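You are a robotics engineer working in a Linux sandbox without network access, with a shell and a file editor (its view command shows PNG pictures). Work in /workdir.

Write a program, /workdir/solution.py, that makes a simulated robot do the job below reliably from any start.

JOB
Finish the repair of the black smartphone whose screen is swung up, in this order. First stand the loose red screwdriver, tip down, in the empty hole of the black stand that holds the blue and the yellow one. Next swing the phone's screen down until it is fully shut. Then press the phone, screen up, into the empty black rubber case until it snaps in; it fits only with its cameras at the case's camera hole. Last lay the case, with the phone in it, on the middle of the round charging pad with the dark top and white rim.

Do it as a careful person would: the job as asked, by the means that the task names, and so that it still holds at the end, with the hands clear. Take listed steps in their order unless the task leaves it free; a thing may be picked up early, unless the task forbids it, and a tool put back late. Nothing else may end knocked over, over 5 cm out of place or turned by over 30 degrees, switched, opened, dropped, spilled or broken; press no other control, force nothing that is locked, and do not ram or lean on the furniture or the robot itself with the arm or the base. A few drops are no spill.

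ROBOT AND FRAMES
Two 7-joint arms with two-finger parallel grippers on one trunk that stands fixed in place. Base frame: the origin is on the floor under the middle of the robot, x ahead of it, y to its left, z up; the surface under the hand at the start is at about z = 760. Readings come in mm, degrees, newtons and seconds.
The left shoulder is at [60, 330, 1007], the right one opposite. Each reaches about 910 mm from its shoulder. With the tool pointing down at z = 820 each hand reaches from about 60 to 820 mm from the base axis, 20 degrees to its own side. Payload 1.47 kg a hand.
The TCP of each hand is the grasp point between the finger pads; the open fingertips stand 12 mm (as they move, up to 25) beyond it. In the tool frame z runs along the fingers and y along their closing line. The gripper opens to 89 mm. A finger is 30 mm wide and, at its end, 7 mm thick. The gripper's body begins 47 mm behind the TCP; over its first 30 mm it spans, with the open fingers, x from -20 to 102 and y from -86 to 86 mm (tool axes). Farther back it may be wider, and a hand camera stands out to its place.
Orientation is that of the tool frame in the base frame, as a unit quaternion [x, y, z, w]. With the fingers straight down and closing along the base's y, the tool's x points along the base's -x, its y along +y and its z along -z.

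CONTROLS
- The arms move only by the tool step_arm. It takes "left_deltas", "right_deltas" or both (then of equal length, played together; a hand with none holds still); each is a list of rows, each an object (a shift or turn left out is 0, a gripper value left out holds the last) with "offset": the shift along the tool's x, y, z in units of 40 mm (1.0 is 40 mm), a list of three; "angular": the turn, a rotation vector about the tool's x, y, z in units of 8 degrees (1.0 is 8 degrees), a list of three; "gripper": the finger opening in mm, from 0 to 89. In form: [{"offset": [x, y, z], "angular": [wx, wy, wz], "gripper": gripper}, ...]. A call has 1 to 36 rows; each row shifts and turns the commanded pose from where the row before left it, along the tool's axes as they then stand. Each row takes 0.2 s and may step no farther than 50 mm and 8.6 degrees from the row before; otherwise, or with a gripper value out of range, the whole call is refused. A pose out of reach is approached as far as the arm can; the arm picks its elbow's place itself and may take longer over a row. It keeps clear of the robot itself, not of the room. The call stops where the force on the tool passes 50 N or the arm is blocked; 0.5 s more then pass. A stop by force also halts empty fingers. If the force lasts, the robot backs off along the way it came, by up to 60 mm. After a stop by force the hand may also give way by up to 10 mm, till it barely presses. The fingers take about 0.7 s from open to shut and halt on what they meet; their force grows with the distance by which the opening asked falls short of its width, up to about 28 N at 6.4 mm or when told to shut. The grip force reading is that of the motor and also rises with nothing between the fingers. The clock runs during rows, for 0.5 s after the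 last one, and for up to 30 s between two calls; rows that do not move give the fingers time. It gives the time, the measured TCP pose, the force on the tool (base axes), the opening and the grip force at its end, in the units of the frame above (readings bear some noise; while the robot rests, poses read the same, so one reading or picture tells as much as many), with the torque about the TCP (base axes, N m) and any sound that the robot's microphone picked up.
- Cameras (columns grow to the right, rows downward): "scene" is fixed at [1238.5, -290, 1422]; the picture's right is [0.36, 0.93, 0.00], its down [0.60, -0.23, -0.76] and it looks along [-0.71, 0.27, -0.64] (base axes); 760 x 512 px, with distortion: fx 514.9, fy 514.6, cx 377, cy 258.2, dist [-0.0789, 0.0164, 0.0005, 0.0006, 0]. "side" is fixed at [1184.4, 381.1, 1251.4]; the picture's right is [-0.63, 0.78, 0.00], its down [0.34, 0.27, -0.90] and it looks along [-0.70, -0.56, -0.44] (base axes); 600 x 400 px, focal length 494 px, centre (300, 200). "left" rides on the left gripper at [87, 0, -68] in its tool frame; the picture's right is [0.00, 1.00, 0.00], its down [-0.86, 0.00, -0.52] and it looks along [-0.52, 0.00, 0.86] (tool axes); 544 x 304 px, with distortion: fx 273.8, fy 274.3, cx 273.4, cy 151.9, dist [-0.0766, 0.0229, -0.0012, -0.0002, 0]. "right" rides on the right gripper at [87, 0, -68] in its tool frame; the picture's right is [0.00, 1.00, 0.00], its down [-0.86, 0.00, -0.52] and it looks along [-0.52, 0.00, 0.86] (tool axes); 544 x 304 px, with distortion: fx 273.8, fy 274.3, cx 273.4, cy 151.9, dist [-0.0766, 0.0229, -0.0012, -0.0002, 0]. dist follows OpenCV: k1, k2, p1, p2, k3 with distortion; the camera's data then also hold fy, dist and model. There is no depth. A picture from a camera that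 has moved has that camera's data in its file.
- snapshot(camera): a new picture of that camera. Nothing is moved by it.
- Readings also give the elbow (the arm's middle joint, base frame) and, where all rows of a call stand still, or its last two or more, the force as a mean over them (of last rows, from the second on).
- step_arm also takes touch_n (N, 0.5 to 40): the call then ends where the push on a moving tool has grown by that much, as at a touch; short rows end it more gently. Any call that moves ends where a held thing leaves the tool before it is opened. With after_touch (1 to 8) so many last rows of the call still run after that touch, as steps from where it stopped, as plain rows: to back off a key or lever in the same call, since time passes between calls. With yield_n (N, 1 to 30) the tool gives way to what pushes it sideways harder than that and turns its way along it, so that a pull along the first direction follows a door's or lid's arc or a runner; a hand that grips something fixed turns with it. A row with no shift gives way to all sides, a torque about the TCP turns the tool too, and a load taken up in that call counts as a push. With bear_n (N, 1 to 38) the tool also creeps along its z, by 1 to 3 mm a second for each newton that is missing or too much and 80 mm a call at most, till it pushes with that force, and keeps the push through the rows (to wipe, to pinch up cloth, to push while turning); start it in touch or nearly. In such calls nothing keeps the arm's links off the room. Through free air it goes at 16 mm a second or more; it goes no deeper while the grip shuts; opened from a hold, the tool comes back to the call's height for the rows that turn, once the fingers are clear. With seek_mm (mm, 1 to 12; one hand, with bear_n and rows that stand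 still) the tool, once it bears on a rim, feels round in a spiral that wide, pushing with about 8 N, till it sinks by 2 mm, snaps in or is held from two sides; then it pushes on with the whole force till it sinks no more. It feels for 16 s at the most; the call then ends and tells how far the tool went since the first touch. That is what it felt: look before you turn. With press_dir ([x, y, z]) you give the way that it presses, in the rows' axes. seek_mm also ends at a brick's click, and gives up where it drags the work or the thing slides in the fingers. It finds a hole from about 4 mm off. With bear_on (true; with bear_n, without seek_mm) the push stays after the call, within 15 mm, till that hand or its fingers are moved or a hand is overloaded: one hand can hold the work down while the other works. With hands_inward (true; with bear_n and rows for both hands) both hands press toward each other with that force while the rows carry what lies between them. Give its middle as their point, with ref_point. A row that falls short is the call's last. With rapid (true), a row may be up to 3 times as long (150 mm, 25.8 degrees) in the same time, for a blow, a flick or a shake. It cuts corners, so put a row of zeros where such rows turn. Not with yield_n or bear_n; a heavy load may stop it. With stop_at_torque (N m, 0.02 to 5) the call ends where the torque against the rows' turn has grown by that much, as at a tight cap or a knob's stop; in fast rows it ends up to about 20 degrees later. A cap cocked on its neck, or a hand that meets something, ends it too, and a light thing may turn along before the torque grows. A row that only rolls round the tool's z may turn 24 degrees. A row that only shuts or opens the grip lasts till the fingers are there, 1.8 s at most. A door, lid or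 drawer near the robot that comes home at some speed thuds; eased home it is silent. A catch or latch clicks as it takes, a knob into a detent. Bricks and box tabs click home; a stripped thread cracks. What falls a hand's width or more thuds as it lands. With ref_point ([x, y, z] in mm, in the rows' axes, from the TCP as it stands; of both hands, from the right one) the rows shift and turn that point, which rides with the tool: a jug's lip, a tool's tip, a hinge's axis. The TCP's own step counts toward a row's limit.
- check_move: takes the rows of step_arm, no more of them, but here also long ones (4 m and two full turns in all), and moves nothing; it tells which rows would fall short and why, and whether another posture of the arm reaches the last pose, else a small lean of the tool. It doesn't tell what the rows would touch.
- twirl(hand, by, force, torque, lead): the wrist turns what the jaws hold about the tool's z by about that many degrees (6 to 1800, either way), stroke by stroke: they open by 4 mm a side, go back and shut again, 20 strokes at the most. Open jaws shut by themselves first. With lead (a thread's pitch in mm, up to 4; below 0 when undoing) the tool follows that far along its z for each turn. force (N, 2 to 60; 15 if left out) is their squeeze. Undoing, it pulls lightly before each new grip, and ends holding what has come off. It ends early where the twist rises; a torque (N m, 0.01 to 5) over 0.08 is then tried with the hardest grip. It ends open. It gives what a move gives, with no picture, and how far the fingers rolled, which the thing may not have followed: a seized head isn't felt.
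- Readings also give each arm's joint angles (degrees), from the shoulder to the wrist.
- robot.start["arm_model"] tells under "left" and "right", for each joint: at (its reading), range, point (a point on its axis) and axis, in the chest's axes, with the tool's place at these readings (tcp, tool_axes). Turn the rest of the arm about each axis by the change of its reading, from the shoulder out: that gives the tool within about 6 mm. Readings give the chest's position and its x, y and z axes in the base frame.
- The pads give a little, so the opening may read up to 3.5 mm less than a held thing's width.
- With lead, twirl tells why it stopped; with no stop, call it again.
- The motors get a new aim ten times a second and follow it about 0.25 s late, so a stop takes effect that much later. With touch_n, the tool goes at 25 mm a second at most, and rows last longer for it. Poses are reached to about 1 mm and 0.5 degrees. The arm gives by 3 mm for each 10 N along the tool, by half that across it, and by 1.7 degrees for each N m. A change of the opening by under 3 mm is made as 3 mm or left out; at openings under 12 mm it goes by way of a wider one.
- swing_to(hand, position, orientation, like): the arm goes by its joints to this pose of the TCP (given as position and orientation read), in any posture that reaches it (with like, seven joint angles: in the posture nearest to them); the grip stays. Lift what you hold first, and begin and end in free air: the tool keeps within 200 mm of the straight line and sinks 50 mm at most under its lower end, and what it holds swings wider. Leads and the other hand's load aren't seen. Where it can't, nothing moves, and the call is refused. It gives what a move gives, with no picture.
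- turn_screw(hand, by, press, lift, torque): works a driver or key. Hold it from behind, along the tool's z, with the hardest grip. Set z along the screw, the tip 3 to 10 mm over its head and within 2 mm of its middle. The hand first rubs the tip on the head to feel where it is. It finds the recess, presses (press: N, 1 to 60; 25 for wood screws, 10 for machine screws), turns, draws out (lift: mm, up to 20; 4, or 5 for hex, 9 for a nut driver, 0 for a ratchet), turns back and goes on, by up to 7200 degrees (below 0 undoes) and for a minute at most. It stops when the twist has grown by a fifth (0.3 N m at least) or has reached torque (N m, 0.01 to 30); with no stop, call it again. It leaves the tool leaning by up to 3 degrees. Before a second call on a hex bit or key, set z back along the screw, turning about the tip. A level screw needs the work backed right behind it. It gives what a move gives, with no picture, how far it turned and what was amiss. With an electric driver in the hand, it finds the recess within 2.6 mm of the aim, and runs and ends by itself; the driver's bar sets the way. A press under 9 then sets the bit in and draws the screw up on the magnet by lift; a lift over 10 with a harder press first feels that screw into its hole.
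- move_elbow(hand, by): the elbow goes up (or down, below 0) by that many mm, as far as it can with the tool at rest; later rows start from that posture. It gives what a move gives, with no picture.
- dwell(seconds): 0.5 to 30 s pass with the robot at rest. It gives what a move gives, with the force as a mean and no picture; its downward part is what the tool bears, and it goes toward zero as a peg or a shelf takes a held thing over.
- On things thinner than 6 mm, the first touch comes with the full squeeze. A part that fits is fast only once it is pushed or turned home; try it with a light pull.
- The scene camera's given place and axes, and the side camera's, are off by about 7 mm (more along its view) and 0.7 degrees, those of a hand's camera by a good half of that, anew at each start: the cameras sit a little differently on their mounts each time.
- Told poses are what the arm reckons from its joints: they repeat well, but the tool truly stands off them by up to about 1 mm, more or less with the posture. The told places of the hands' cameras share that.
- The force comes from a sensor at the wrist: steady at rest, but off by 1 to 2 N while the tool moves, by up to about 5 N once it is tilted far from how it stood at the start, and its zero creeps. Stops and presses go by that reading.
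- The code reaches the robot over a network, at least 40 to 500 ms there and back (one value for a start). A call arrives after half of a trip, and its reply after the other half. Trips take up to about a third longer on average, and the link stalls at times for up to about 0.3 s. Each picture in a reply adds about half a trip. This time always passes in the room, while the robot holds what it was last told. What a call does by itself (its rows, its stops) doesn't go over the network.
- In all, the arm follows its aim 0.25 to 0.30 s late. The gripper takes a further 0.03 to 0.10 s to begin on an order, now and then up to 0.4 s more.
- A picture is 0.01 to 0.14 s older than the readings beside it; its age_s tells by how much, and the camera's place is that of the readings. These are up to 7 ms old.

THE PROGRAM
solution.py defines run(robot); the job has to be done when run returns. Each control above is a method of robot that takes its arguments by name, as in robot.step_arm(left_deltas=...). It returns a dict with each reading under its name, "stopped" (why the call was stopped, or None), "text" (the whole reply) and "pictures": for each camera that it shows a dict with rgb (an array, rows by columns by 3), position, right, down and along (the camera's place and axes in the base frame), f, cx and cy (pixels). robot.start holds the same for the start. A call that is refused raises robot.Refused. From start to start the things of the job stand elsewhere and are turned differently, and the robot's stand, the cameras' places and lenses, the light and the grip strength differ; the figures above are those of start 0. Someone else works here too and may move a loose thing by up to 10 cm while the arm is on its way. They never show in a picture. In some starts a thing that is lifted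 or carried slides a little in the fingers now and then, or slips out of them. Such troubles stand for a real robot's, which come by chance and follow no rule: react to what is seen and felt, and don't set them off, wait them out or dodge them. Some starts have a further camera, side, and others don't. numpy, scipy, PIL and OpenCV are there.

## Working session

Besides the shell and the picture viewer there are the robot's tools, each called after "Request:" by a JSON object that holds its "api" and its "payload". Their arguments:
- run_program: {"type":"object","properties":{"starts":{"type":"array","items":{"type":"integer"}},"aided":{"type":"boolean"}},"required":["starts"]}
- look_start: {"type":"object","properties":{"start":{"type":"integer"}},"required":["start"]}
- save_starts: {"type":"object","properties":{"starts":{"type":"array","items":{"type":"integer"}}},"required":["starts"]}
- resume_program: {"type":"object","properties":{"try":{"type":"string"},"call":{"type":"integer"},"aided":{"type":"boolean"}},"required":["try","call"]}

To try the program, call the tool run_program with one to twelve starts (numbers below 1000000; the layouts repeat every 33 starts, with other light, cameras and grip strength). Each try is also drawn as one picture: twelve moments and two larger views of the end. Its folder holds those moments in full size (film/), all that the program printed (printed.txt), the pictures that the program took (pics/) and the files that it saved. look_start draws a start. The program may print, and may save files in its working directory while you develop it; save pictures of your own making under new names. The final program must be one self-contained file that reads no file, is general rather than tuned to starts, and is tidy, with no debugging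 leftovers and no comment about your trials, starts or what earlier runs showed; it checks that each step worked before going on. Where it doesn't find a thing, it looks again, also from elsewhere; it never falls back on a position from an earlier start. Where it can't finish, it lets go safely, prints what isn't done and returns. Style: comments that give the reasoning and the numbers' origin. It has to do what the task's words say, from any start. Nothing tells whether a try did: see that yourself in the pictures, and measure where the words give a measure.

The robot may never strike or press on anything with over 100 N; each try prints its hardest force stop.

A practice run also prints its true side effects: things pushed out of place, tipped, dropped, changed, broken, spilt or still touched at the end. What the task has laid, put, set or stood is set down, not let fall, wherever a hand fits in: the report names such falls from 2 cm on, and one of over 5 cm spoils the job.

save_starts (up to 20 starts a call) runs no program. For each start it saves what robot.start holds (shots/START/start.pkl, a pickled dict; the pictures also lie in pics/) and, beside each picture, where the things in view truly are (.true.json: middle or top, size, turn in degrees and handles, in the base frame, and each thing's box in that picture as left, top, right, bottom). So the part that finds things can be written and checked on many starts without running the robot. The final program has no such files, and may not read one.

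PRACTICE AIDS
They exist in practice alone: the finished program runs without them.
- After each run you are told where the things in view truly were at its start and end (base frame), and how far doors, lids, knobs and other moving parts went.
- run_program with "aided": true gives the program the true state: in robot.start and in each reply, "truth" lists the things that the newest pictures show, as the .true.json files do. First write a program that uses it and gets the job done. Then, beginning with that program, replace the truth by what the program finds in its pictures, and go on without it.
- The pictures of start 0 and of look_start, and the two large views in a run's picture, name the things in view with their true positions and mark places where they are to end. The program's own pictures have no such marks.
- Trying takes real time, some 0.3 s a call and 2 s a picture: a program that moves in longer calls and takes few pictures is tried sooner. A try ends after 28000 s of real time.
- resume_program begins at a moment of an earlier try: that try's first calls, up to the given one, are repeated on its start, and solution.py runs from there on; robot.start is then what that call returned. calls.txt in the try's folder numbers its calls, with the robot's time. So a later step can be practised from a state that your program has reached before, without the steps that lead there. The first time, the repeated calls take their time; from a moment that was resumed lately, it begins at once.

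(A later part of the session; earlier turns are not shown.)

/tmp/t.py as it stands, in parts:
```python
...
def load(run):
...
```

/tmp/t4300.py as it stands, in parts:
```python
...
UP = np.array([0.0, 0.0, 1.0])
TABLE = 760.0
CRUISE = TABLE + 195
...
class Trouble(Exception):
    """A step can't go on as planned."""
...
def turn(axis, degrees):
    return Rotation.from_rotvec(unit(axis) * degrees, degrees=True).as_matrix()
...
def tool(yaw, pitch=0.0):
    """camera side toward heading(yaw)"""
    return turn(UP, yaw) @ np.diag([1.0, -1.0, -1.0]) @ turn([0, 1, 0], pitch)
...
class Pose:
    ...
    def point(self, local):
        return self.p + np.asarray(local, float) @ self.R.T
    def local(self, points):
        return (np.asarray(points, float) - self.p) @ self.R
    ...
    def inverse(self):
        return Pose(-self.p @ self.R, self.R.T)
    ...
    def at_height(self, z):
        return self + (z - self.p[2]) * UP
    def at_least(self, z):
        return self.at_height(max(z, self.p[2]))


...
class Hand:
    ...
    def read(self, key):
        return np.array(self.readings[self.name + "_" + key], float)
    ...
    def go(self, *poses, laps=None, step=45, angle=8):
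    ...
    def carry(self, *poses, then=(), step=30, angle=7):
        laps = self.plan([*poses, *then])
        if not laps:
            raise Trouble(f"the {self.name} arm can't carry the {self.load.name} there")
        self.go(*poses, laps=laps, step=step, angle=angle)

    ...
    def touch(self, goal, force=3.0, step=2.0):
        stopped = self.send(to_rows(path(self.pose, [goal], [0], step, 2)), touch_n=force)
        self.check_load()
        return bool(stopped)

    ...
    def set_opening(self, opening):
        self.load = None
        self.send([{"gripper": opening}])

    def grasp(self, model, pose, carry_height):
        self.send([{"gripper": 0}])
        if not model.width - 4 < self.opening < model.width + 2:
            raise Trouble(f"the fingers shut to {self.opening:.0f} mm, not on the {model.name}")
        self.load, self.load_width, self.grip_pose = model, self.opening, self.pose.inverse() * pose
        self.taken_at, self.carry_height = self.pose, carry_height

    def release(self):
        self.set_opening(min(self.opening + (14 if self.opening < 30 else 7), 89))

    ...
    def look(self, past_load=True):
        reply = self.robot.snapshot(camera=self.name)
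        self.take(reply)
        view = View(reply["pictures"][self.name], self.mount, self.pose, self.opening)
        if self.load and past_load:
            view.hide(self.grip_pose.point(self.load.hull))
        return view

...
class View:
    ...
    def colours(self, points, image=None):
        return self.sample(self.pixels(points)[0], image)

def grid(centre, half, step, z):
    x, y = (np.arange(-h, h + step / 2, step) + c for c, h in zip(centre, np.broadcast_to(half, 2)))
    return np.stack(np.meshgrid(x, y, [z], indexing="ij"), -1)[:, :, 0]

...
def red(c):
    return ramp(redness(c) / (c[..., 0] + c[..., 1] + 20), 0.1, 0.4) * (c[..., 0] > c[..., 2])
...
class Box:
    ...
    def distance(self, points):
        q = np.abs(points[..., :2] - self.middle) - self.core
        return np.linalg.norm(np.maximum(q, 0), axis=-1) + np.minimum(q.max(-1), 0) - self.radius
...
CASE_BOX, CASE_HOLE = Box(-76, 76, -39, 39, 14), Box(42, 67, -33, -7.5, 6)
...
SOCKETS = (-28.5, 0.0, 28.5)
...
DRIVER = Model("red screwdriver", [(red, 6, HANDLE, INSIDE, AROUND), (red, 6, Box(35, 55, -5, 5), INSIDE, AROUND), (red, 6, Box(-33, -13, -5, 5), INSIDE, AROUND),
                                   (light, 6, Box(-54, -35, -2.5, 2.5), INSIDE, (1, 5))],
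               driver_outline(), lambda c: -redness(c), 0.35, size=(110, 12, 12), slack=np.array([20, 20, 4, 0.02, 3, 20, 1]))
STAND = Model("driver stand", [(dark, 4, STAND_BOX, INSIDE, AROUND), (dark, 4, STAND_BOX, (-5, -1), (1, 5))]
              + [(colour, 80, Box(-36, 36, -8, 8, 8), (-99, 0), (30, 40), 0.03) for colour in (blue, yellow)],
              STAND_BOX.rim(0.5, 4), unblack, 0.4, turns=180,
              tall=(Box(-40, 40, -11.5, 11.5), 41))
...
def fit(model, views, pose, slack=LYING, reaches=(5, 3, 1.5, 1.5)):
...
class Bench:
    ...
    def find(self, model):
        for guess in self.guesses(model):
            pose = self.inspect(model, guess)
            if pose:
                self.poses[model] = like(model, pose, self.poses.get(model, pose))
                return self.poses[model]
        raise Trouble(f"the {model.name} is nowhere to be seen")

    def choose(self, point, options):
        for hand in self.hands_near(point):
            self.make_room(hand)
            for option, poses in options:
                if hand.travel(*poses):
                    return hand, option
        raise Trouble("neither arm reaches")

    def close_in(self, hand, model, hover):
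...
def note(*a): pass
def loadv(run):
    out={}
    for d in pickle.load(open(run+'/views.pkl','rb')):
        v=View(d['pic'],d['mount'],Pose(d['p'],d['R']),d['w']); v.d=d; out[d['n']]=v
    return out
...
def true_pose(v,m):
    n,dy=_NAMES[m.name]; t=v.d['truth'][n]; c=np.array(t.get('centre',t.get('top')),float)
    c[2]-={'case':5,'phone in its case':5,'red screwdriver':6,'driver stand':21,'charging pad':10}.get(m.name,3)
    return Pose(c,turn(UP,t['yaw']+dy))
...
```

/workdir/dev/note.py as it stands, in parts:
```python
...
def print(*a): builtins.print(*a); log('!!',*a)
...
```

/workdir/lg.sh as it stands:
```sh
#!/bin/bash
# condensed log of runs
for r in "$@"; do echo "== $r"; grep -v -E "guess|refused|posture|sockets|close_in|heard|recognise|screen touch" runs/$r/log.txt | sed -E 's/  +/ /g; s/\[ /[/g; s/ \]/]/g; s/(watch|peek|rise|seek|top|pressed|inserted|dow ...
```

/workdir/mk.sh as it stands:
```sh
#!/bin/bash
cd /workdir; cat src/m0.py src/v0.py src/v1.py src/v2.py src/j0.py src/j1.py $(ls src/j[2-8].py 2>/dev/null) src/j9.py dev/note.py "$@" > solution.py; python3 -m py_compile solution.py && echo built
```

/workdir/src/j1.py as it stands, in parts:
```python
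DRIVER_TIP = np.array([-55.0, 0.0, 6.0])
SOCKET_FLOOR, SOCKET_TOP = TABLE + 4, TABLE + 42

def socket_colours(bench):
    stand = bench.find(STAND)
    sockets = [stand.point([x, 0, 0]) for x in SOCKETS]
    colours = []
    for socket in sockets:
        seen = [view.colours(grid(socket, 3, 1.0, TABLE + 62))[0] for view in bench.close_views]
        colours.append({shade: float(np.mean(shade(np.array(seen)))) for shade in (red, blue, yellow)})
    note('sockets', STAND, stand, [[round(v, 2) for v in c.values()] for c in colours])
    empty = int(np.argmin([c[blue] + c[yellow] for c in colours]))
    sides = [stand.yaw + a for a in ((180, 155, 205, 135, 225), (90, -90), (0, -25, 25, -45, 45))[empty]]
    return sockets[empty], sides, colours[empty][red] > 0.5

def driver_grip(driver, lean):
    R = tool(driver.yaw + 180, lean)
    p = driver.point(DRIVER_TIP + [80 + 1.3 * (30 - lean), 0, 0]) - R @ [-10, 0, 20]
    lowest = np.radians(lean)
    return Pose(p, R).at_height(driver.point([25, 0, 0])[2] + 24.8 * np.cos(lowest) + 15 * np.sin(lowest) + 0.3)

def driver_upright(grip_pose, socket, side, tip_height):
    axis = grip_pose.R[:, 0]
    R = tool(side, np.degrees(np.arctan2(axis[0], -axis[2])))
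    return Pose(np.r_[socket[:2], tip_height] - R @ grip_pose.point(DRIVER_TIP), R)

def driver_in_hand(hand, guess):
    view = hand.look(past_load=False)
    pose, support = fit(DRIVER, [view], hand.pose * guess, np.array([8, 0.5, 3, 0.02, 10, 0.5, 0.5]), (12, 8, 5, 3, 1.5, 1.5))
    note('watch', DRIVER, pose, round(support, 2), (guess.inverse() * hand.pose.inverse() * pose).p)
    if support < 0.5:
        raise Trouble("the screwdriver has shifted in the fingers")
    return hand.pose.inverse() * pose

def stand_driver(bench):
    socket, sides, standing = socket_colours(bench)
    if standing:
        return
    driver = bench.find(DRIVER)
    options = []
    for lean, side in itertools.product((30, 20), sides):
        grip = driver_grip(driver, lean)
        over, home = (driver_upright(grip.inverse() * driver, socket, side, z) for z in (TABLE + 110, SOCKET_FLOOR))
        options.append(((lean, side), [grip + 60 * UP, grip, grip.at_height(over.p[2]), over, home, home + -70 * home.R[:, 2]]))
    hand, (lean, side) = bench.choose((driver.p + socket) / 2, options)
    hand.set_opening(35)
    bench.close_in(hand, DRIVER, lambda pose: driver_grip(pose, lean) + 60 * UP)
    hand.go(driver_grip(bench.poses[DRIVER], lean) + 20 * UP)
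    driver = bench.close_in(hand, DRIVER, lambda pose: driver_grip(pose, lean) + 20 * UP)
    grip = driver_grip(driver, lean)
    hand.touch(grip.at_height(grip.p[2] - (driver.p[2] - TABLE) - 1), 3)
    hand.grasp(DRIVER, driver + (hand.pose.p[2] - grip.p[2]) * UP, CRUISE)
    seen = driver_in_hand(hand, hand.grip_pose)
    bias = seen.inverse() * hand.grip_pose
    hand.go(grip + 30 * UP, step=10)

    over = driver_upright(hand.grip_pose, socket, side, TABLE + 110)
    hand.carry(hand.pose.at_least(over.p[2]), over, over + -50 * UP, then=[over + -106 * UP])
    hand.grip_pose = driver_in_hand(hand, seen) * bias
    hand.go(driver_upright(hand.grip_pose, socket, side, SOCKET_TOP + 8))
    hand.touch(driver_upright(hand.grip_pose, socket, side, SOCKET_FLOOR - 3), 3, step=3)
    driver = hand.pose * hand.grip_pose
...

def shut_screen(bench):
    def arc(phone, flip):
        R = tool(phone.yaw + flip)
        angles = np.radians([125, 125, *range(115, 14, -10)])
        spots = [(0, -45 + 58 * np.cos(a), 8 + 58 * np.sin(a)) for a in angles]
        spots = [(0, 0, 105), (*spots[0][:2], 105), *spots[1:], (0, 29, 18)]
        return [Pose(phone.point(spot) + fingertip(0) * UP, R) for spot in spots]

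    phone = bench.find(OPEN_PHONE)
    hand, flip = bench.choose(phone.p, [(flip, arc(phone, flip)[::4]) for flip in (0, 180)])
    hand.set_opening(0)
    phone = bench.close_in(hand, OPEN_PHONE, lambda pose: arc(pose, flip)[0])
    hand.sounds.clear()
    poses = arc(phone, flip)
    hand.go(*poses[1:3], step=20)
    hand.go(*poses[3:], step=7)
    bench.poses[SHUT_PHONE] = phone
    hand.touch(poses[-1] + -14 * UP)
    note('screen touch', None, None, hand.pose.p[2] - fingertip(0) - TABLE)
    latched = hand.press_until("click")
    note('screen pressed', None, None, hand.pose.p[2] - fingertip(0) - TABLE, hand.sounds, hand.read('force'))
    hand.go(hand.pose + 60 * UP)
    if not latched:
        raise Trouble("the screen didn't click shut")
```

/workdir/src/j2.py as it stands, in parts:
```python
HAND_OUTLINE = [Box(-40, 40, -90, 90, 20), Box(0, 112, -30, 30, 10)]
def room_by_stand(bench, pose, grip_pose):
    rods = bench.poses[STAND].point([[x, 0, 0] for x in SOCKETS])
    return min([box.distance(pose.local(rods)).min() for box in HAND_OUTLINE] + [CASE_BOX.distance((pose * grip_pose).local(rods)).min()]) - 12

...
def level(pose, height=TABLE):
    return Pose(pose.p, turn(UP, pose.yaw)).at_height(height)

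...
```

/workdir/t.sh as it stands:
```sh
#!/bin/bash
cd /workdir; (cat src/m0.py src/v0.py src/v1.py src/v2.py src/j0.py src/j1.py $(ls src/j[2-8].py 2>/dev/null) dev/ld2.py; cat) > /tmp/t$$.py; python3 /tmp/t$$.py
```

View /workdir/v/a.png

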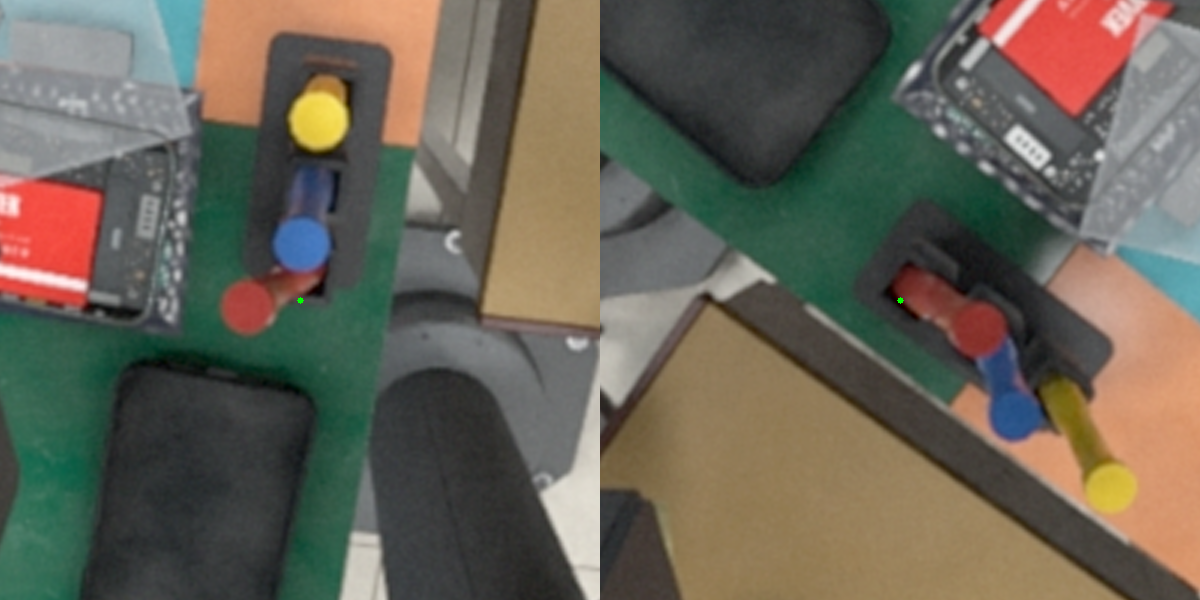

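```bash
cd /workdir; python - <<'EOF'
import re
s=open('src/j1.py').read()
a=s.index('def socket_colours'); b=s.index('def driver_grip')
s=s[:a]+'''def rod_in(socket, colour, views):
    tops = grid(socket, 24, 2.0, TABLE + 110).reshape(-1, 1, 3)
    foot = socket + 33 * UP
    rods = foot + (tops - foot) * np.linspace(0.2, 1, 16)[:, None]
    scores = np.prod([colour(view.colours(rods)[0]).mean(1) for view in views], axis=0) ** (1 / len(views))
    return scores.max(), np.average(tops[:, 0], axis=0, weights=np.maximum(scores - 0.9 * scores.max(), 1e-9))

def check_stand(bench):
    stand = bench.find(STAND)
    sockets = stand.point([[x, 0, 0] for x in SOCKETS])
    rods = {colour: [rod_in(socket, colour, bench.close_views) for socket in sockets] for colour in (red, blue, yellow)}
    empty, b, y = max(itertools.permutations(range(3)), key=lambda order: rods[blue][order[1]][0] + rods[yellow][order[2]][0])
    note('sockets', STAND, stand, [[round(float(r[0]), 2) for r in c] for c in rods.values()])
    bench.rods = np.array([*sockets, rods[red][empty][1], rods[blue][b][1], rods[yellow][y][1]])
    sides = [stand.yaw + a for a in ((180, 155, 205, 135, 225), (90, -90), (0, -25, 25, -45, 45))[empty]]
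    return sockets[empty], sides, rods[red][empty][0] > 0.45

'''+s[b:]
a=s.index('def driver_upright'); b=s.index('def shut_screen')
s=s[:a]+'''def driver_upright(grip_pose, socket, side, tip_height):
    axis = grip_pose.R[:, 0]
    R = tool(side, np.degrees(np.arctan2(axis[0], -axis[2])))
    R = Rotation.from_rotvec(np.cross(R @ axis, UP)).as_matrix() @ R
    return Pose(np.r_[socket[:2], tip_height] - R @ grip_pose.point(DRIVER_TIP), R)

def watch_driver(hand):
    before = hand.pose * hand.grip_pose
    pose, support = fit(DRIVER, [hand.look(past_load=False)], before, np.array([8, 3, 0.5, 0.02, 1, 3, 1]), (12, 8, 5, 3, 1.5, 1.5))
    note('watch', DRIVER, pose, round(support, 2), before.local(pose.point(DRIVER_TIP)) - DRIVER_TIP)
    if support < 0.35:
        raise Trouble("the screwdriver has shifted in the fingers")
    hand.grip_pose = hand.pose.inverse() * pose

def feel_into_socket(hand, socket, side):
    def at(height, deeper=0.0, across=0.0):
        return driver_upright(hand.grip_pose, socket + turn(UP, side) @ [deeper, across, 0], side, TABLE + height)

    hand.go(at(50))
    if hand.touch(at(25), step=3):
        raise Trouble("the screwdriver's tip missed the hole")
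    for spot in sorted(itertools.product(np.arange(-4.8, 5, 1.6), (0, -1.4, 1.4)), key=lambda spot: np.hypot(spot[0], 2.5 * spot[1])):
        hand.go(at(24.5, *spot))
        met = hand.touch(at(15, *spot), 2.5, step=1)
        note('peck', DRIVER, hand.pose * hand.grip_pose, np.array(spot), met, (hand.pose * hand.grip_pose).point(DRIVER_TIP) - socket, hand.read('force'))
        if not met:
            return hand.touch(at(2, *spot), 2.5, step=1.5)
    raise Trouble("the screwdriver's handle won't enter the hole")

def stand_driver(bench):
    socket, sides, standing = check_stand(bench)
    if standing:
        return
    driver = bench.find(DRIVER)
    options = []
    for lean, side in itertools.product((30, 20), sides):
        grip = driver_grip(driver, lean)
        over, home = (driver_upright(grip.inverse() * driver, socket, side, z) for z in (TABLE + 110, SOCKET_FLOOR))
        options.append(((lean, side), [grip + 60 * UP, grip, grip.at_height(over.p[2]), over, home, home + -70 * home.R[:, 2]]))
    hand, (lean, side) = bench.choose((driver.p + socket) / 2, options)
    hand.set_opening(35)
    bench.close_in(hand, DRIVER, lambda pose: driver_grip(pose, lean) + 60 * UP)
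    hand.go(driver_grip(bench.poses[DRIVER], lean) + 20 * UP)
    driver = bench.close_in(hand, DRIVER, lambda pose: driver_grip(pose, lean) + 20 * UP)
    grip = driver_grip(driver, lean)
    hand.touch(grip.at_height(grip.p[2] - (driver.p[2] - TABLE) - 1), 3)
    hand.grasp(DRIVER, driver + (hand.pose.p[2] - grip.p[2]) * UP, CRUISE)
    hand.go(grip + 30 * UP, step=10)

    over = driver_upright(hand.grip_pose, socket, side, TABLE + 110)
    hand.carry(hand.pose.at_least(over.p[2]), over, over + -50 * UP, then=[over + -106 * UP])
    watch_driver(hand)
    feel_into_socket(hand, socket, side)
    driver = hand.pose * hand.grip_pose
    neck = red(hand.look(past_load=False).colours(driver.point(grid((-27, 0), (3, 2), 1.0, 6)))[0]).mean()
    note('inserted', DRIVER, driver, driver.point(DRIVER_TIP) - socket, neck)
    if neck > 0.3:
        raise Trouble("the screwdriver didn't go into the hole")
    hand.release()
    hand.go(hand.pose + -70 * hand.pose.R[:, 2], step=20)
    bench.poses[DRIVER] = Pose(socket, np.eye(3))
    if not check_stand(bench)[2]:
        raise Trouble("the screwdriver isn't in the stand")


'''+s[b:]
open('src/j1.py','w').write(s)
s=open('src/j2.py').read()
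s=s.replace("""    rods = bench.poses[STAND].point([[x, 0, 0] for x in SOCKETS])
    return min([box.distance(pose.local(rods)).min() for box in HAND_OUTLINE] + [CASE_BOX.distance((pose * grip_pose).local(rods)).min()]) - 12""",
"""    return min([box.distance(pose.local(bench.rods)).min() for box in HAND_OUTLINE]
               + [CASE_BOX.distance((pose * grip_pose).local(bench.rods[:3])).min()]) - 12""")
open('src/j2.py','w').write(s)
EOF
./t.sh <<'EOF'
for run,pairs in (('runs/023_start13',((20,22),(80,82),(84,86))),('runs/023_start10',((20,22),(53,55)))):
    B=loadv(run)
    for ns in pairs:
        vs=[B[n] for n in ns]; st=true_pose(vs[0],STAND); st=fit(STAND,vs,level(st))[0]
        so=st.point([[x,0,0] for x in SOCKETS])
        print([[ (round(float(r[0]),2)) for r in [rod_in(s,c,vs) for s in so]] for c in (red,blue,yellow)], rod_in(so[2],red,vs)[1]-so[2], vs[0].d['truth']['red precision screwdriver'].get('tilt'))
A=loadv('runs/023_start10'); B=loadv('runs/023_start13')
for V,ns in ((A,(41,74,107)),(B,(41,71))):
    for n in ns:
        v=V[n]; before=v.tool_pose*Pose(*v.d['grip']); t=v.d['truth']['red precision screwdriver']
        print(n,'dead',before.point([0,0,6])-t['centre'],t['tilt'])
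        for sl in ([8, 3, 0.5, 0.02, 1, 3, 1],[8, 3, 0.3, 0.02, 0.3, 3, 1],[8, 3, 3, 0.02, 10, 3, 1]):
            p,s=fit(DRIVER,[v],before,np.array(sl),(12,8,5,3,1.5,1.5)); print('   ',p.point([0,0,6])-t['centre'],round(s,2),np.degrees(np.arccos(p.R[2,0])).round(1))
EOF
```

```text
[[0.0, 0.0, 0.03], [0.46, 0.91, 0.57], [0.0, 0.25, 0.97]] [ 23.2  16.4 110. ] 90
[[0.92, 0.6, 0.06], [0.36, 0.88, 0.6], [0.0, 0.23, 0.98]] [-24.  24. 110.] 15
[[0.91, 0.6, 0.06], [0.35, 0.88, 0.6], [0.0, 0.24, 0.98]] [-24.  24. 110.] 15
[[0.0, 0.0, 0.01], [0.53, 0.93, 0.54], [0.0, 0.2, 0.87]] [-23.2 -19.9 110. ] 90
[[0.0, 0.0, 0.0], [0.43, 0.94, 0.59], [0.0, 0.23, 0.96]] [-24.  -20.3 110. ] 90
41 dead [-1.8  1.9  1.6] 4
    [-2.1  1.5 -0.6] 0.83 0.7
    [-2.1  1.6 -0.6] 0.83 0.7
    [-1.6  1.  -0.5] 1.0 1.5
74 dead [-0.9  1.7 -1.7] 1
    [-1.6  0.9 -2. ] 0.83 0.3
    [-1.7  0.9 -2. ] 0.83 0.3
    [-1.1  0.3 -2.2] 0.83 1.4
107 dead [ 0.2  2.  -1.4] 0
    [-1.3  0.6 -1.7] 0.82 0.2
    [-1.3  0.6 -1.7] 0.82 0.2
    [-0.9  0.1 -1.8] 1.0 1.4
41 dead [ 0.9 -1.6 -0.9] 0
    [ 2.2 -0.2 -1.7] 0.88 0.5
    [ 2.2 -0.2 -1.7] 0.92 0.5
    [ 2.6 -0.6 -1.8] 0.92 1.5
71 dead [ 0.9  0.3 -1.9] 1
    [ 1.5  0.9 -1.7] 1.0 1.3
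    [ 1.5  0.9 -1.7] 1.0 1.3
    [ 1.9  0.4 -1.8] 1.0 1.6
```

```bash
cd /workdir; sed -i 's/np.array(\[8, 3, 0.5, 0.02, 1, 3, 1\])/np.array([8, 3, 2, 0.02, 5, 3, 1])/' src/j1.py; ./mk.sh; python -c "import solution" ; rm -f log.txt
```

```text
built
```

Request:
{"api": "run_program", "payload": {"starts": [10,13], "aided": true}}

```text
start 10: the program ran to its end; ended at 395 s after 230 calls; force stops 0; side effects: none; picture: runs/024_start10/film.png
truly, at the start (base frame, mm): red precision screwdriver middle [608.0, 241.0, 766.0], turned -135.0 degrees; front driver stand hole top [440.0, -143.0, 764.0], turned -135.0 degrees; phone screen middle [565.0, 88.0, 804.0], turned to 95.0 degrees (shut 0.0, open 115.0); black phone case middle [392.0, -32.0, 765.0], turned -128.0 degrees; charging pad top [597.0, -219.0, 770.0], turned 115.0 degrees; blue precision screwdriver middle [463.0, -163.0, 819.0], turned -135.0 degrees; yellow precision screwdriver middle [483.0, -182.0, 819.0], turned -135.0 degrees; black phone battery middle [535.0, 122.0, 763.0], turned -143.0 degrees; black smartphone middle [542.0, 118.0, 763.0], turned -143.0 degrees; battery connector middle [543.0, 94.0, 764.0], turned to 0.0 degrees (shut 0.0, open 45.0); screen connector middle [560.0, 108.0, 764.0], turned to 0.0 degrees (shut 0.0, open 45.0); black driver stand middle [460.0, -163.0, 781.0], turned -135.0 degrees; case side button middle [440.0, -34.0, 765.0], slid to -0.0 (shut 0.0, open 1.0); black speaker module middle [525.0, -51.0, 772.0], turned 163.0 degrees; red phone battery middle [521.0, -49.0, 768.0], turned -139.0 degrees; opened phone middle [528.0, -56.0, 767.0], turned -139.0 degrees
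truly, at the end (base frame, mm): red precision screwdriver middle [442.0, -144.0, 819.0], turned 35.0 degrees; front driver stand hole top [440.0, -143.0, 764.0], turned -135.0 degrees; phone screen middle [392.0, -31.0, 769.0], turned to -0.0 degrees (shut 0.0, open 115.0); black phone case middle [392.0, -31.0, 765.0], turned -129.0 degrees; charging pad top [597.0, -219.0, 770.0], turned 115.0 degrees; yellow precision screwdriver middle [483.0, -182.0, 819.0], turned -135.0 degrees; blue precision screwdriver middle [463.0, -163.0, 819.0], turned -135.0 degrees; black driver stand middle [460.0, -163.0, 781.0], turned -135.0 degrees; wireless charging pad plug middle [636.0, -311.0, 772.0], turned -135.0 degrees
truly, parts that move: phone screen turns from 0 (shut) to 115 (open) degrees: 95 at the start, -0 to 95 on the way, -0 at the end; battery connector turns from 0 (shut) to 45 (open) degrees: 0 at the start, 0 to 0 on the way, 0 at the end; screen connector turns from 0 (shut) to 45 (open) degrees: 0 at the start, 0 to 0 on the way, 0 at the end; case side button slides from 0 (shut) to 1 (open) mm: -0 at the start, -0 to -0 on the way, -0 at the end; right mouse button slides from 0 (shut) to 1 (open) mm: -0 at the start, -0 to -0 on the way, -0 at the end; left mouse button slides from 0 (shut) to 1 (open) mm: -0 at the start, -0 to -0 on the way, -0 at the end; mouse wheel turns from 0 (shut) to 360 (open) degrees: -0 at the start, -0 to -0 on the way, -0 at the end; alcohol pump dish slides from 0 (shut) to 6 (open) mm: -0 at the start, -0 to -0 on the way, -0 at the end
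Trying to lay the case on the charging pad: the right arm can't carry the phone in its case past the stand.
Trying to lay the case on the charging pad: the right arm can't carry the phone in its case past the stand.
Trying to lay the case on the charging pad: the right arm can't carry the phone in its case past the stand.
Trying to lay the case on the charging pad: the phone in its case slipped out of the fingers.
Not done: lay the case on the charging pad.

start 13: the program ran to its end; ended at 362 s after 174 calls; force stops 0; side effects: none; picture: runs/024_start13/film.png
truly, at the start (base frame, mm): red precision screwdriver middle [608.0, 241.0, 766.0], turned -135.0 degrees; front driver stand hole top [440.0, -143.0, 764.0], turned -135.0 degrees; phone screen middle [565.0, 88.0, 804.0], turned to 95.0 degrees (shut 0.0, open 115.0); black phone case middle [368.0, -30.0, 765.0], turned -49.0 degrees; charging pad top [638.0, -185.0, 770.0], turned 40.0 degrees; blue precision screwdriver middle [463.0, -163.0, 819.0], turned -135.0 degrees; yellow precision screwdriver middle [483.0, -182.0, 819.0], turned -135.0 degrees; black driver stand middle [460.0, -163.0, 781.0], turned -135.0 degrees; grey loudspeaker middle [544.0, -120.0, 763.0], turned -135.0 degrees; black speaker module middle [525.0, -51.0, 772.0], turned 163.0 degrees; clear zip bag middle [566.0, -125.0, 766.0], its own corners [[523.0, -68.0, 773.0], [495.0, -136.0, 770.0], [610.0, -182.0, 761.0], [636.0, -113.0, 761.0]], 100% lying open; red phone battery middle [521.0, -49.0, 768.0], turned -139.0 degrees; opened phone middle [528.0, -56.0, 767.0], turned -139.0 degrees; flat screen pouch middle [529.0, -56.0, 762.0], turned -134.0 degrees; black sub board middle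 [579.0, -98.0, 762.0], turned -135.0 degrees; grey earpiece flex middle [596.0, -115.0, 762.0], turned -135.0 degrees
truly, at the end (base frame, mm): red precision screwdriver middle [437.0, -142.0, 819.0], turned 45.0 degrees; front driver stand hole top [440.0, -143.0, 764.0], turned -135.0 degrees; phone screen middle [634.0, -185.0, 779.0], turned to -0.0 degrees (shut 0.0, open 115.0); black phone case middle [634.0, -185.0, 775.0], turned 78.0 degrees; charging pad top [643.0, -183.0, 770.0], turned 30.0 degrees; yellow precision screwdriver middle [483.0, -182.0, 819.0], turned -135.0 degrees; blue precision screwdriver middle [463.0, -163.0, 819.0], turned -135.0 degrees; black driver stand middle [460.0, -163.0, 781.0], turned -135.0 degrees; wireless charging pad plug middle [636.0, -311.0, 772.0], turned -135.0 degrees
truly, parts that move: phone screen turns from 0 (shut) to 115 (open) degrees: 95 at the start, -0 to 95 on the way, -0 at the end; case side button slides from 0 (shut) to 1 (open) mm: -0 at the start, -0 to -0 on the way, -0 at the end; screen connector turns from 0 (shut) to 45 (open) degrees: 0 at the start, 0 to 0 on the way, 0 at the end; battery connector turns from 0 (shut) to 45 (open) degrees: 0 at the start, 0 to 0 on the way, 0 at the end; right mouse button slides from 0 (shut) to 1 (open) mm: -0 at the start, -0 to -0 on the way, -0 at the end; left mouse button slides from 0 (shut) to 1 (open) mm: -0 at the start, -0 to -0 on the way, -0 at the end; mouse wheel turns from 0 (shut) to 360 (open) degrees: -0 at the start, -0 to -0 on the way, -0 at the end; phone power key slides from 0 (shut) to 1 (open) mm: -0 at the start, -0 to -0 on the way, -0 at the end
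Trying to stand the red screwdriver in its hole: the red screwdriver is not where it was.
```

```bash
cd /workdir; N=70 ./lg.sh 024_start10 024_start13
```

```text
== 024_start10
t68 #40 watch ERR [-1.7 1.4 -2.3] -161.4 tilt 0/88 0.89 [-2.3 -0. -2.]
t74 #44 peck red screwdriver [444.2 -146.5 829.3] yaw 155.7 ERR [-2.1 0.8 -2.7] -149.3 tilt 2/90 [0. 0.] False [0.1 -0.3 14.3] [-0.8 0.1 -0.2]
t77 #46 inserted ERR [-1.8 1.5 -2.7] -170.7 tilt 2/90 [0.3 -0.7 3.3] 0.0
t126 #67 screen pressed 7.9 ['click'] [0. 0. 0.5]
t161 #89 watch ERR [-0.8 -0.1 0.] -0.4 tilt 0/0 0.99 [-0.3 0.5 -0.]
t166 #95 peek ERR [-1.9 0.7 -2.] -0.3 tilt 0/0 1.0 [-2. 2.7 -0.] -0.29
t173 #101 rise ERR [-1.4 0.4 -0.2] -0.2 tilt 1/-1 8.8 [-0.4 -0.2 -1.2]
t182 #103 seek ERR [-1.2 0.3 0.3] -0.3 tilt 1/-0 8.3
t192 #110 top ERR [-2.2 2.3 -2.] -0.3 tilt 0/0 9.63
t192 #110 pressed ERR [-2.2 2.3 -2.] -0.3 tilt 0/0 9.63 ['snap'] [0.3 -0.4 0.9]
t229 #130 way 3.9 (204, -27, 0, 108, 0) [26.1 8.5 6.5] 0 right
t237 #138 !! Trying to lay the case on the charging pad: the right arm can't carry the phone in its case past the stand.
t280 #160 way 3.9 (204, -27, 0, 108, 0) [26.1 8.5 6.5] 0 right
t288 #168 !! Trying to lay the case on the charging pad: the right arm can't carry the phone in its case past the stand.
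t330 #190 way 4.0 (204, -27, 0, 108, 0) [26.3 8.5 6.5] 0 right
t338 #198 !! Trying to lay the case on the charging pad: the right arm can't carry the phone in its case past the stand.
t381 #220 way 3.9 (204, -27, 0, 108, 0) [26.3 7.5 6.3] 0 right
t390 #227 STOP stopped in row 5 (right hand): the held thing left the tool; the commanded pose is now the measured 
t390 #227 !! Trying to lay the case on the charging pad: the phone in its case slipped out of the fingers.
t392 #229 !! Not done: lay the case on the charging pad.
t395 #230 end, real 488 s
== 024_start13
t66 #34 !! Trying to stand the red screwdriver in its hole: the red screwdriver is not where it was.
t114 #58 watch ERR [1.8 -0.2 -1.1] -136.8 tilt 0/89 0.9 [-3.8 1.7 -0.7]
t123 #62 peck red screwdriver [444.9 -147.3 830.2] yaw -175.0 ERR [1.7 -0. -1.8] -129.0 tilt 0/90 [0. 0.] False [0.2 -0.1 15.2] [-0.1 0.1 -0.1]
t126 #64 inserted ERR [1.3 0.8 -1.8] 83.6 tilt 1/90 [0.3 -0.4 2.2] 0.0
t181 #85 screen pressed 9.6 ['click'] [-0.4 -0.1 0.6]
t226 #107 watch ERR [1.3 0.3 -0.] -0.2 tilt 0/-0 0.95 [0.3 -0.5 -0.]
t235 #113 peek ERR [1.7 0.2 -2.] 0.2 tilt 0/0 0.99 [-0.4 -0.3 0.] -0.12
t244 #119 rise ERR [0. -0.4 -0.1] 0.2 tilt 0/0 9.9 [-0.6 0.3 -0.1]
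t254 #121 seek ERR [0.6 -0.7 -0.7] 0.1 tilt 0/0 9.3
t262 #127 top ERR [0.6 -0.7 -9.] 0.1 tilt 0/0 18.63
t268 #129 pressed ERR [0.6 2.3 -2.] -0.9 tilt 0/0 9.43 ['snap'] [-2. 3.1 17.2]
t315 #150 way 23.4 (258, -51, -6, 30, -24) [4.1 -7.5 2.4] 0 right
t334 #160 peek ERR [0.9 -1.4 -7.] -0.0 tilt None/0 0.95 [-0.5 -0.4 -0.]
t340 #162 down ERR [-0.5 0.2 -1.9] 0.1 tilt 0/-0 True 1.2 [-0.6 -0.5 -1.5]
t345 #164 slid ERR [-0.6 0.5 -2.4] 0.1 tilt 0/0 False [-0.2 0.3 1.4] [-0.9 0.1 -2.3]
t358 #173 laid ERR [1.1 -0.6 -4.5] 0.5 tilt 1/0 0.95 1.3
t358 #173 pad ERR [2.4 -1. -7.] -0.0 tilt None/0 0.86 [-3.6 10. -7.2]
t362 #174 end, real 475 s
```

View /workdir/runs/024_start13/film.png

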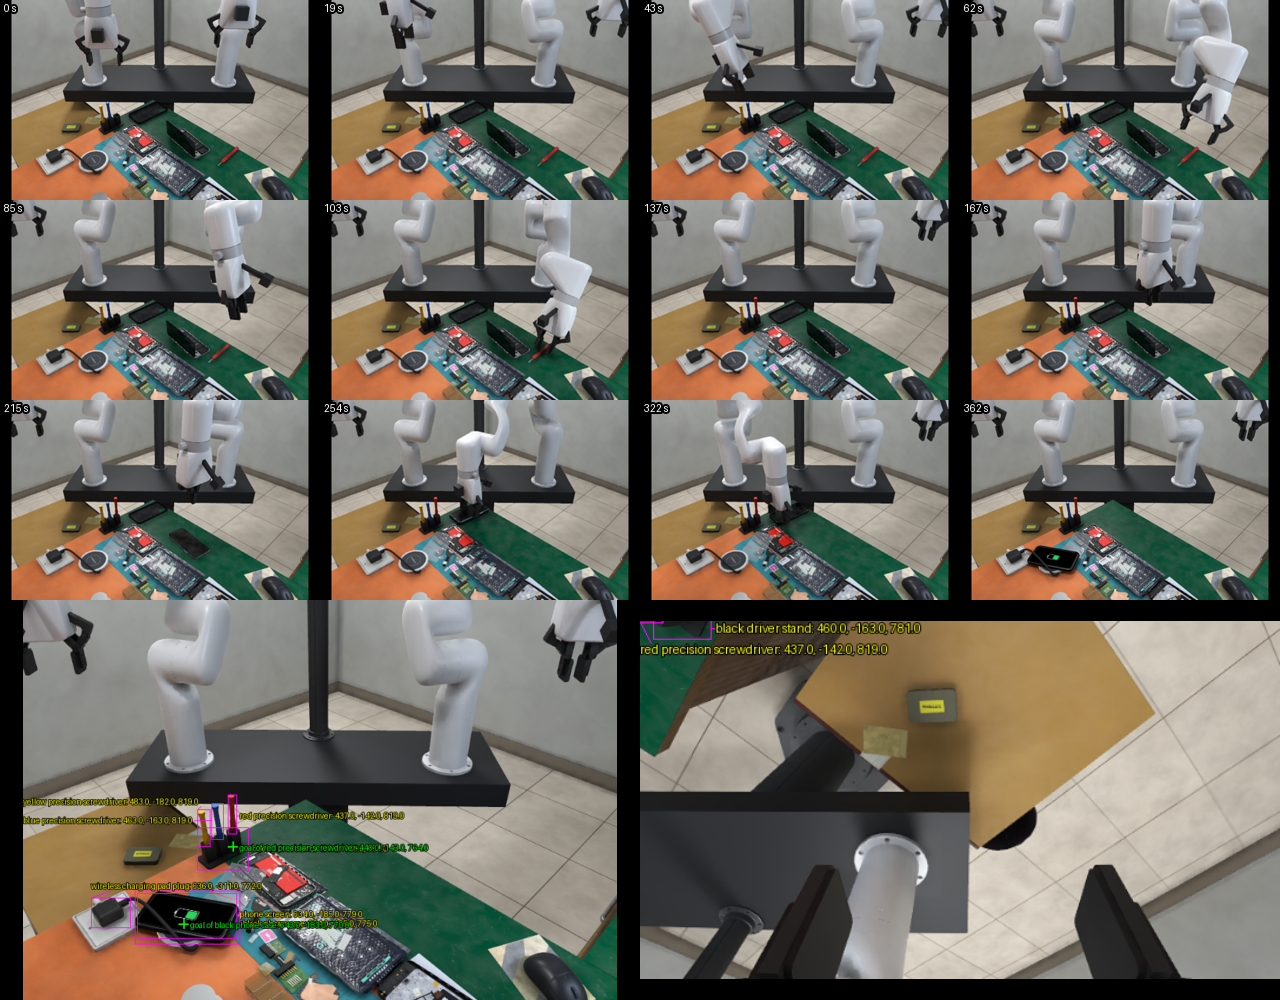

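```bash
cd /workdir; sed -n '/#130 way/,/#138/p' runs/024_start10/log.txt | cut -c1-220; grep -n "sockets" runs/024_start10/log.txt | cut -c1-250; sed -n '125,140p' runs/024_start10/calls.txt | cut -c1-200
```

```text
t229 #130 way  3.9 (204, -27, 0, 108, 0) [26.1  8.5  6.5] 0 right
t230 #132 close_in phone in its case [394.6 -25.1 760. ] yaw 51.1 ERR [ 0.6  0.9 -2. ] 0.1 tilt 0/0 0.94
t232 #134 close_in phone in its case [394.7 -24.8 760. ] yaw 51.0 ERR [ 0.7  1.2 -2. ] 0.0 tilt 0/0 0.92
t237 #138 !! Trying to lay the case on the charging pad: the right arm can't carry the phone in its case past the stand.
5:t35 #22 sockets driver stand [ 460.2 -162.2  760. ] yaw 134.9 ERR [  0.2   0.8 -18. ] -0.1 tilt 0/-0 [[0.0, 0.0, 0.0], [0.61, 0.96, 0.43], [0.96, 0.24, 0.0]]
25:t94 #54 sockets driver stand [ 460.2 -162.   760. ] yaw 134.9 ERR [  0.2   1.  -18. ] -0.1 tilt 0/-0 [[0.03, 0.52, 0.98], [0.6, 0.94, 0.38], [0.99, 0.25, 0.0]]
125 220.3 s snapshot
126 224.4 s swing_to
127 224.5 s snapshot
128 228.0 s swing_to
129 228.1 s check_move
130 229.4 s step_arm
131 230.2 s step_arm
132 230.3 s snapshot
133 231.5 s step_arm
134 231.6 s snapshot
135 233.7 s step_arm
136 235.4 s step_arm
137 237.0 s step_arm
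138 237.2 s check_move
139 237.3 s check_move
140 238.5 s step_arm
```

View /workdir/runs/024_start10/film.png

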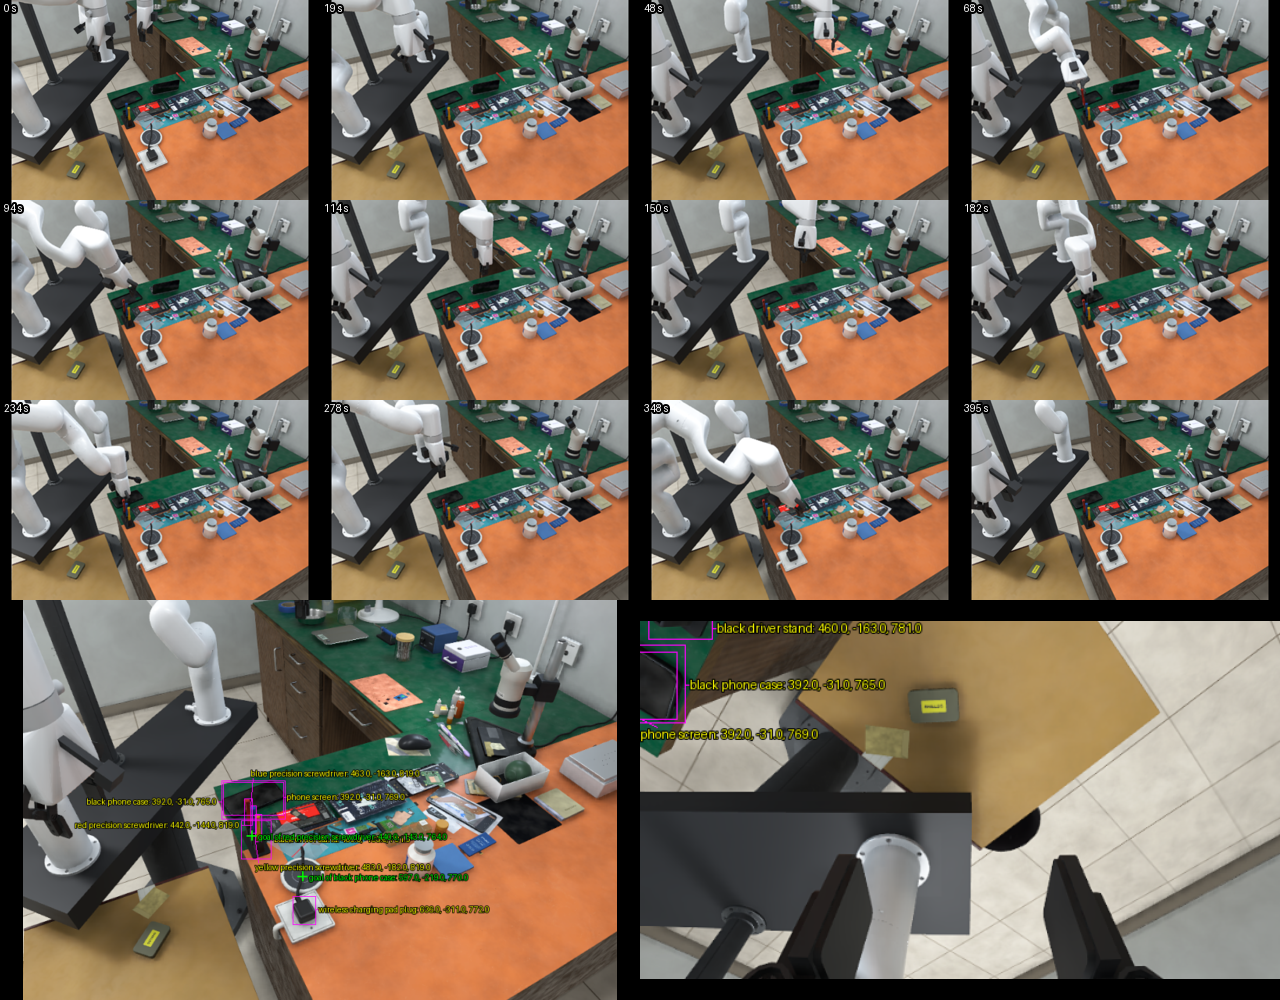

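```bash
cd /workdir; ls shots | wc -l; ls shots/0 shots/0/pics 2>/dev/null | head -20; python - <<'EOF'
import json,glob,numpy as np
np.set_printoptions(precision=0,suppress=True,linewidth=200)
for s in range(33):
    T={}
    for f in glob.glob(f'shots/{s}/**/*.true.json',recursive=True):
        d=json.load(open(f)); d=d if isinstance(d,list) else d.get('things',d)
        for t in d: T[t['name']]=t
    g=lambda n:np.array(T[n].get('centre',T[n].get('top'))[:2],float) if n in T else np.array([np.nan]*2)
    b=[n for n in T if 'alcohol' in n]
    st=g('black driver stand')
    print(s,'stand',st,T.get('black driver stand',{}).get('yaw'),'pad',g('charging pad'),'bottle',[(n,round(float(np.linalg.norm(g(n)-g('charging pad'))))) for n in b][:1],'pad-stand %.0f'%np.linalg.norm(st-g('charging pad')),'case',g('black phone case'),T.get('black phone case',{}).get('yaw'))
EOF
```

```text
40
shots/0:
pics
start.pkl

shots/0/pics:
000_left.json
000_left.png
000_left.true.json
000_right.json
000_right.png
000_right.true.json
000_scene.json
000_scene.png
000_scene.true.json
000_side.json
000_side.png
000_side.true.json
0 stand [ 495. -198.] -135.0 pad [ 676. -218.] bottle [] pad-stand 182 case [418. -40.] -94.0
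1 stand [ 389. -233.] -135.0 pad [ 571. -250.] bottle [] pad-stand 183 case [288. -91.] 164.0
2 stand [ 495. -198.] -135.0 pad [ 676. -217.] bottle [] pad-stand 182 case [448. -19.] 54.0
3 stand [490. 160.] -90.0 pad [627. 225.] bottle [] pad-stand 152 case [350. 205.] -83.0
4 stand [ 424. -198.] -135.0 pad [ 605. -217.] bottle [] pad-stand 182 case [320. -49.] -43.0
5 stand [ 424. -198.] -135.0 pad [ 605. -217.] bottle [] pad-stand 182 case [376. -11.] 120.0
6 stand [ 495. -198.] -135.0 pad [ 753. -414.] bottle [] pad-stand 336 case [414.   7.] -132.0
7 stand [ 460. -233.] -135.0 pad [ 641. -253.] bottle [] pad-stand 182 case [ 367. -104.] 135.0
8 stand [ 460. -163.] -135.0 pad [ 643. -176.] bottle [] pad-stand 183 case [357. -28.] 175.0
9 stand [ 460. -163.] -135.0 pad [ 642. -178.] bottle [] pad-stand 183 case [400.  25.] 133.0
10 stand [ 460. -163.] -135.0 pad [ 597. -219.] bottle [] pad-stand 148 case [392. -32.] -128.0
11 stand [ 460. -163.] -135.0 pad [ 640. -182.] bottle [] pad-stand 181 case [394.  35.] -144.0
12 stand [ 460. -163.] -135.0 pad [ 640. -183.] bottle [] pad-stand 181 case [417.  28.] 138.0
13 stand [ 460. -163.] -135.0 pad [ 638. -185.] bottle [] pad-stand 179 case [368. -30.] -49.0
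14 stand [ 460. -163.] -135.0 pad [ 640. -182.] bottle [] pad-stand 181 case [356. -23.] -6.0
15 stand [490. -40.] -90.0 pad [632.  70.] bottle [] pad-stand 180 case [298.   9.] -72.0
16 stand [ 424. -198.] -135.0 pad [ 605. -218.] bottle [] pad-stand 182 case [390. -30.] -138.0
17 stand [nan nan] None pad [582. 321.] bottle [] pad-stand nan case [274. 241.] -109.0
18 stand [440. 210.] -90.0 pad [577. 273.] bottle [] pad-stand 151 case [237. 288.] -86.0
19 stand [ 389. -233.] -135.0 pad [ 559. -264.] bottle [] pad-stand 173 case [293. -70.] -166.0
20 stand [nan nan] None pad [ 674. -219.] bottle [] pad-stand nan case [443.   1.] 129.0
21 stand [ 424. -198.] -135.0 pad [ 603. -219.] bottle [] pad-stand 180 case [314. -41.] 56.0
22 stand [ 460. -163.] -135.0 pad [ 640. -182.] bottle [] pad-stand 181 case [367. -11.] 103.0
23 stand [ 460. -163.] -135.0 pad [ 611. -207.] bottle [] pad-stand 157 case [380.  -6.] 136.0
24 stand [ 460. -163.] -135.0 pad [ 639. -183.] bottle [] pad-stand 180 case [371.   3.] -29.0
25 stand [ 460. -163.] -135.0 pad [ 637. -187.] bottle [] pad-stand 179 case [421.  30.] -46.0
26 stand [ 460. -163.] -135.0 pad [ 640. -182.] bottle [] pad-stand 181 case [347. -26.] 117.0
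27 stand [ 460. -163.] -135.0 pad [ 640. -184.] bottle [] pad-stand 181 case [389.  30.] 49.0
28 stand [nan nan] None pad [581. 274.] bottle [] pad-stand nan case [300. 205.] -83.0
29 stand [ 460. -163.] -135.0 pad [ 639. -184.] bottle [] pad-stand 180 case [365. -23.] -65.0
30 stand [ 424. -198.] -135.0 pad [ 603. -219.] bottle [] pad-stand 180 case [355. -30.] 31.0
31 stand [ 424. -198.] -135.0 pad [ 605. -217.] bottle [] pad-stand 182 case [387. -46.] -141.0
32 stand [ 460. -163.] -135.0 pad [ 640. -182.] bottle [] pad-stand 181 case [385.  13.] 0.0
```

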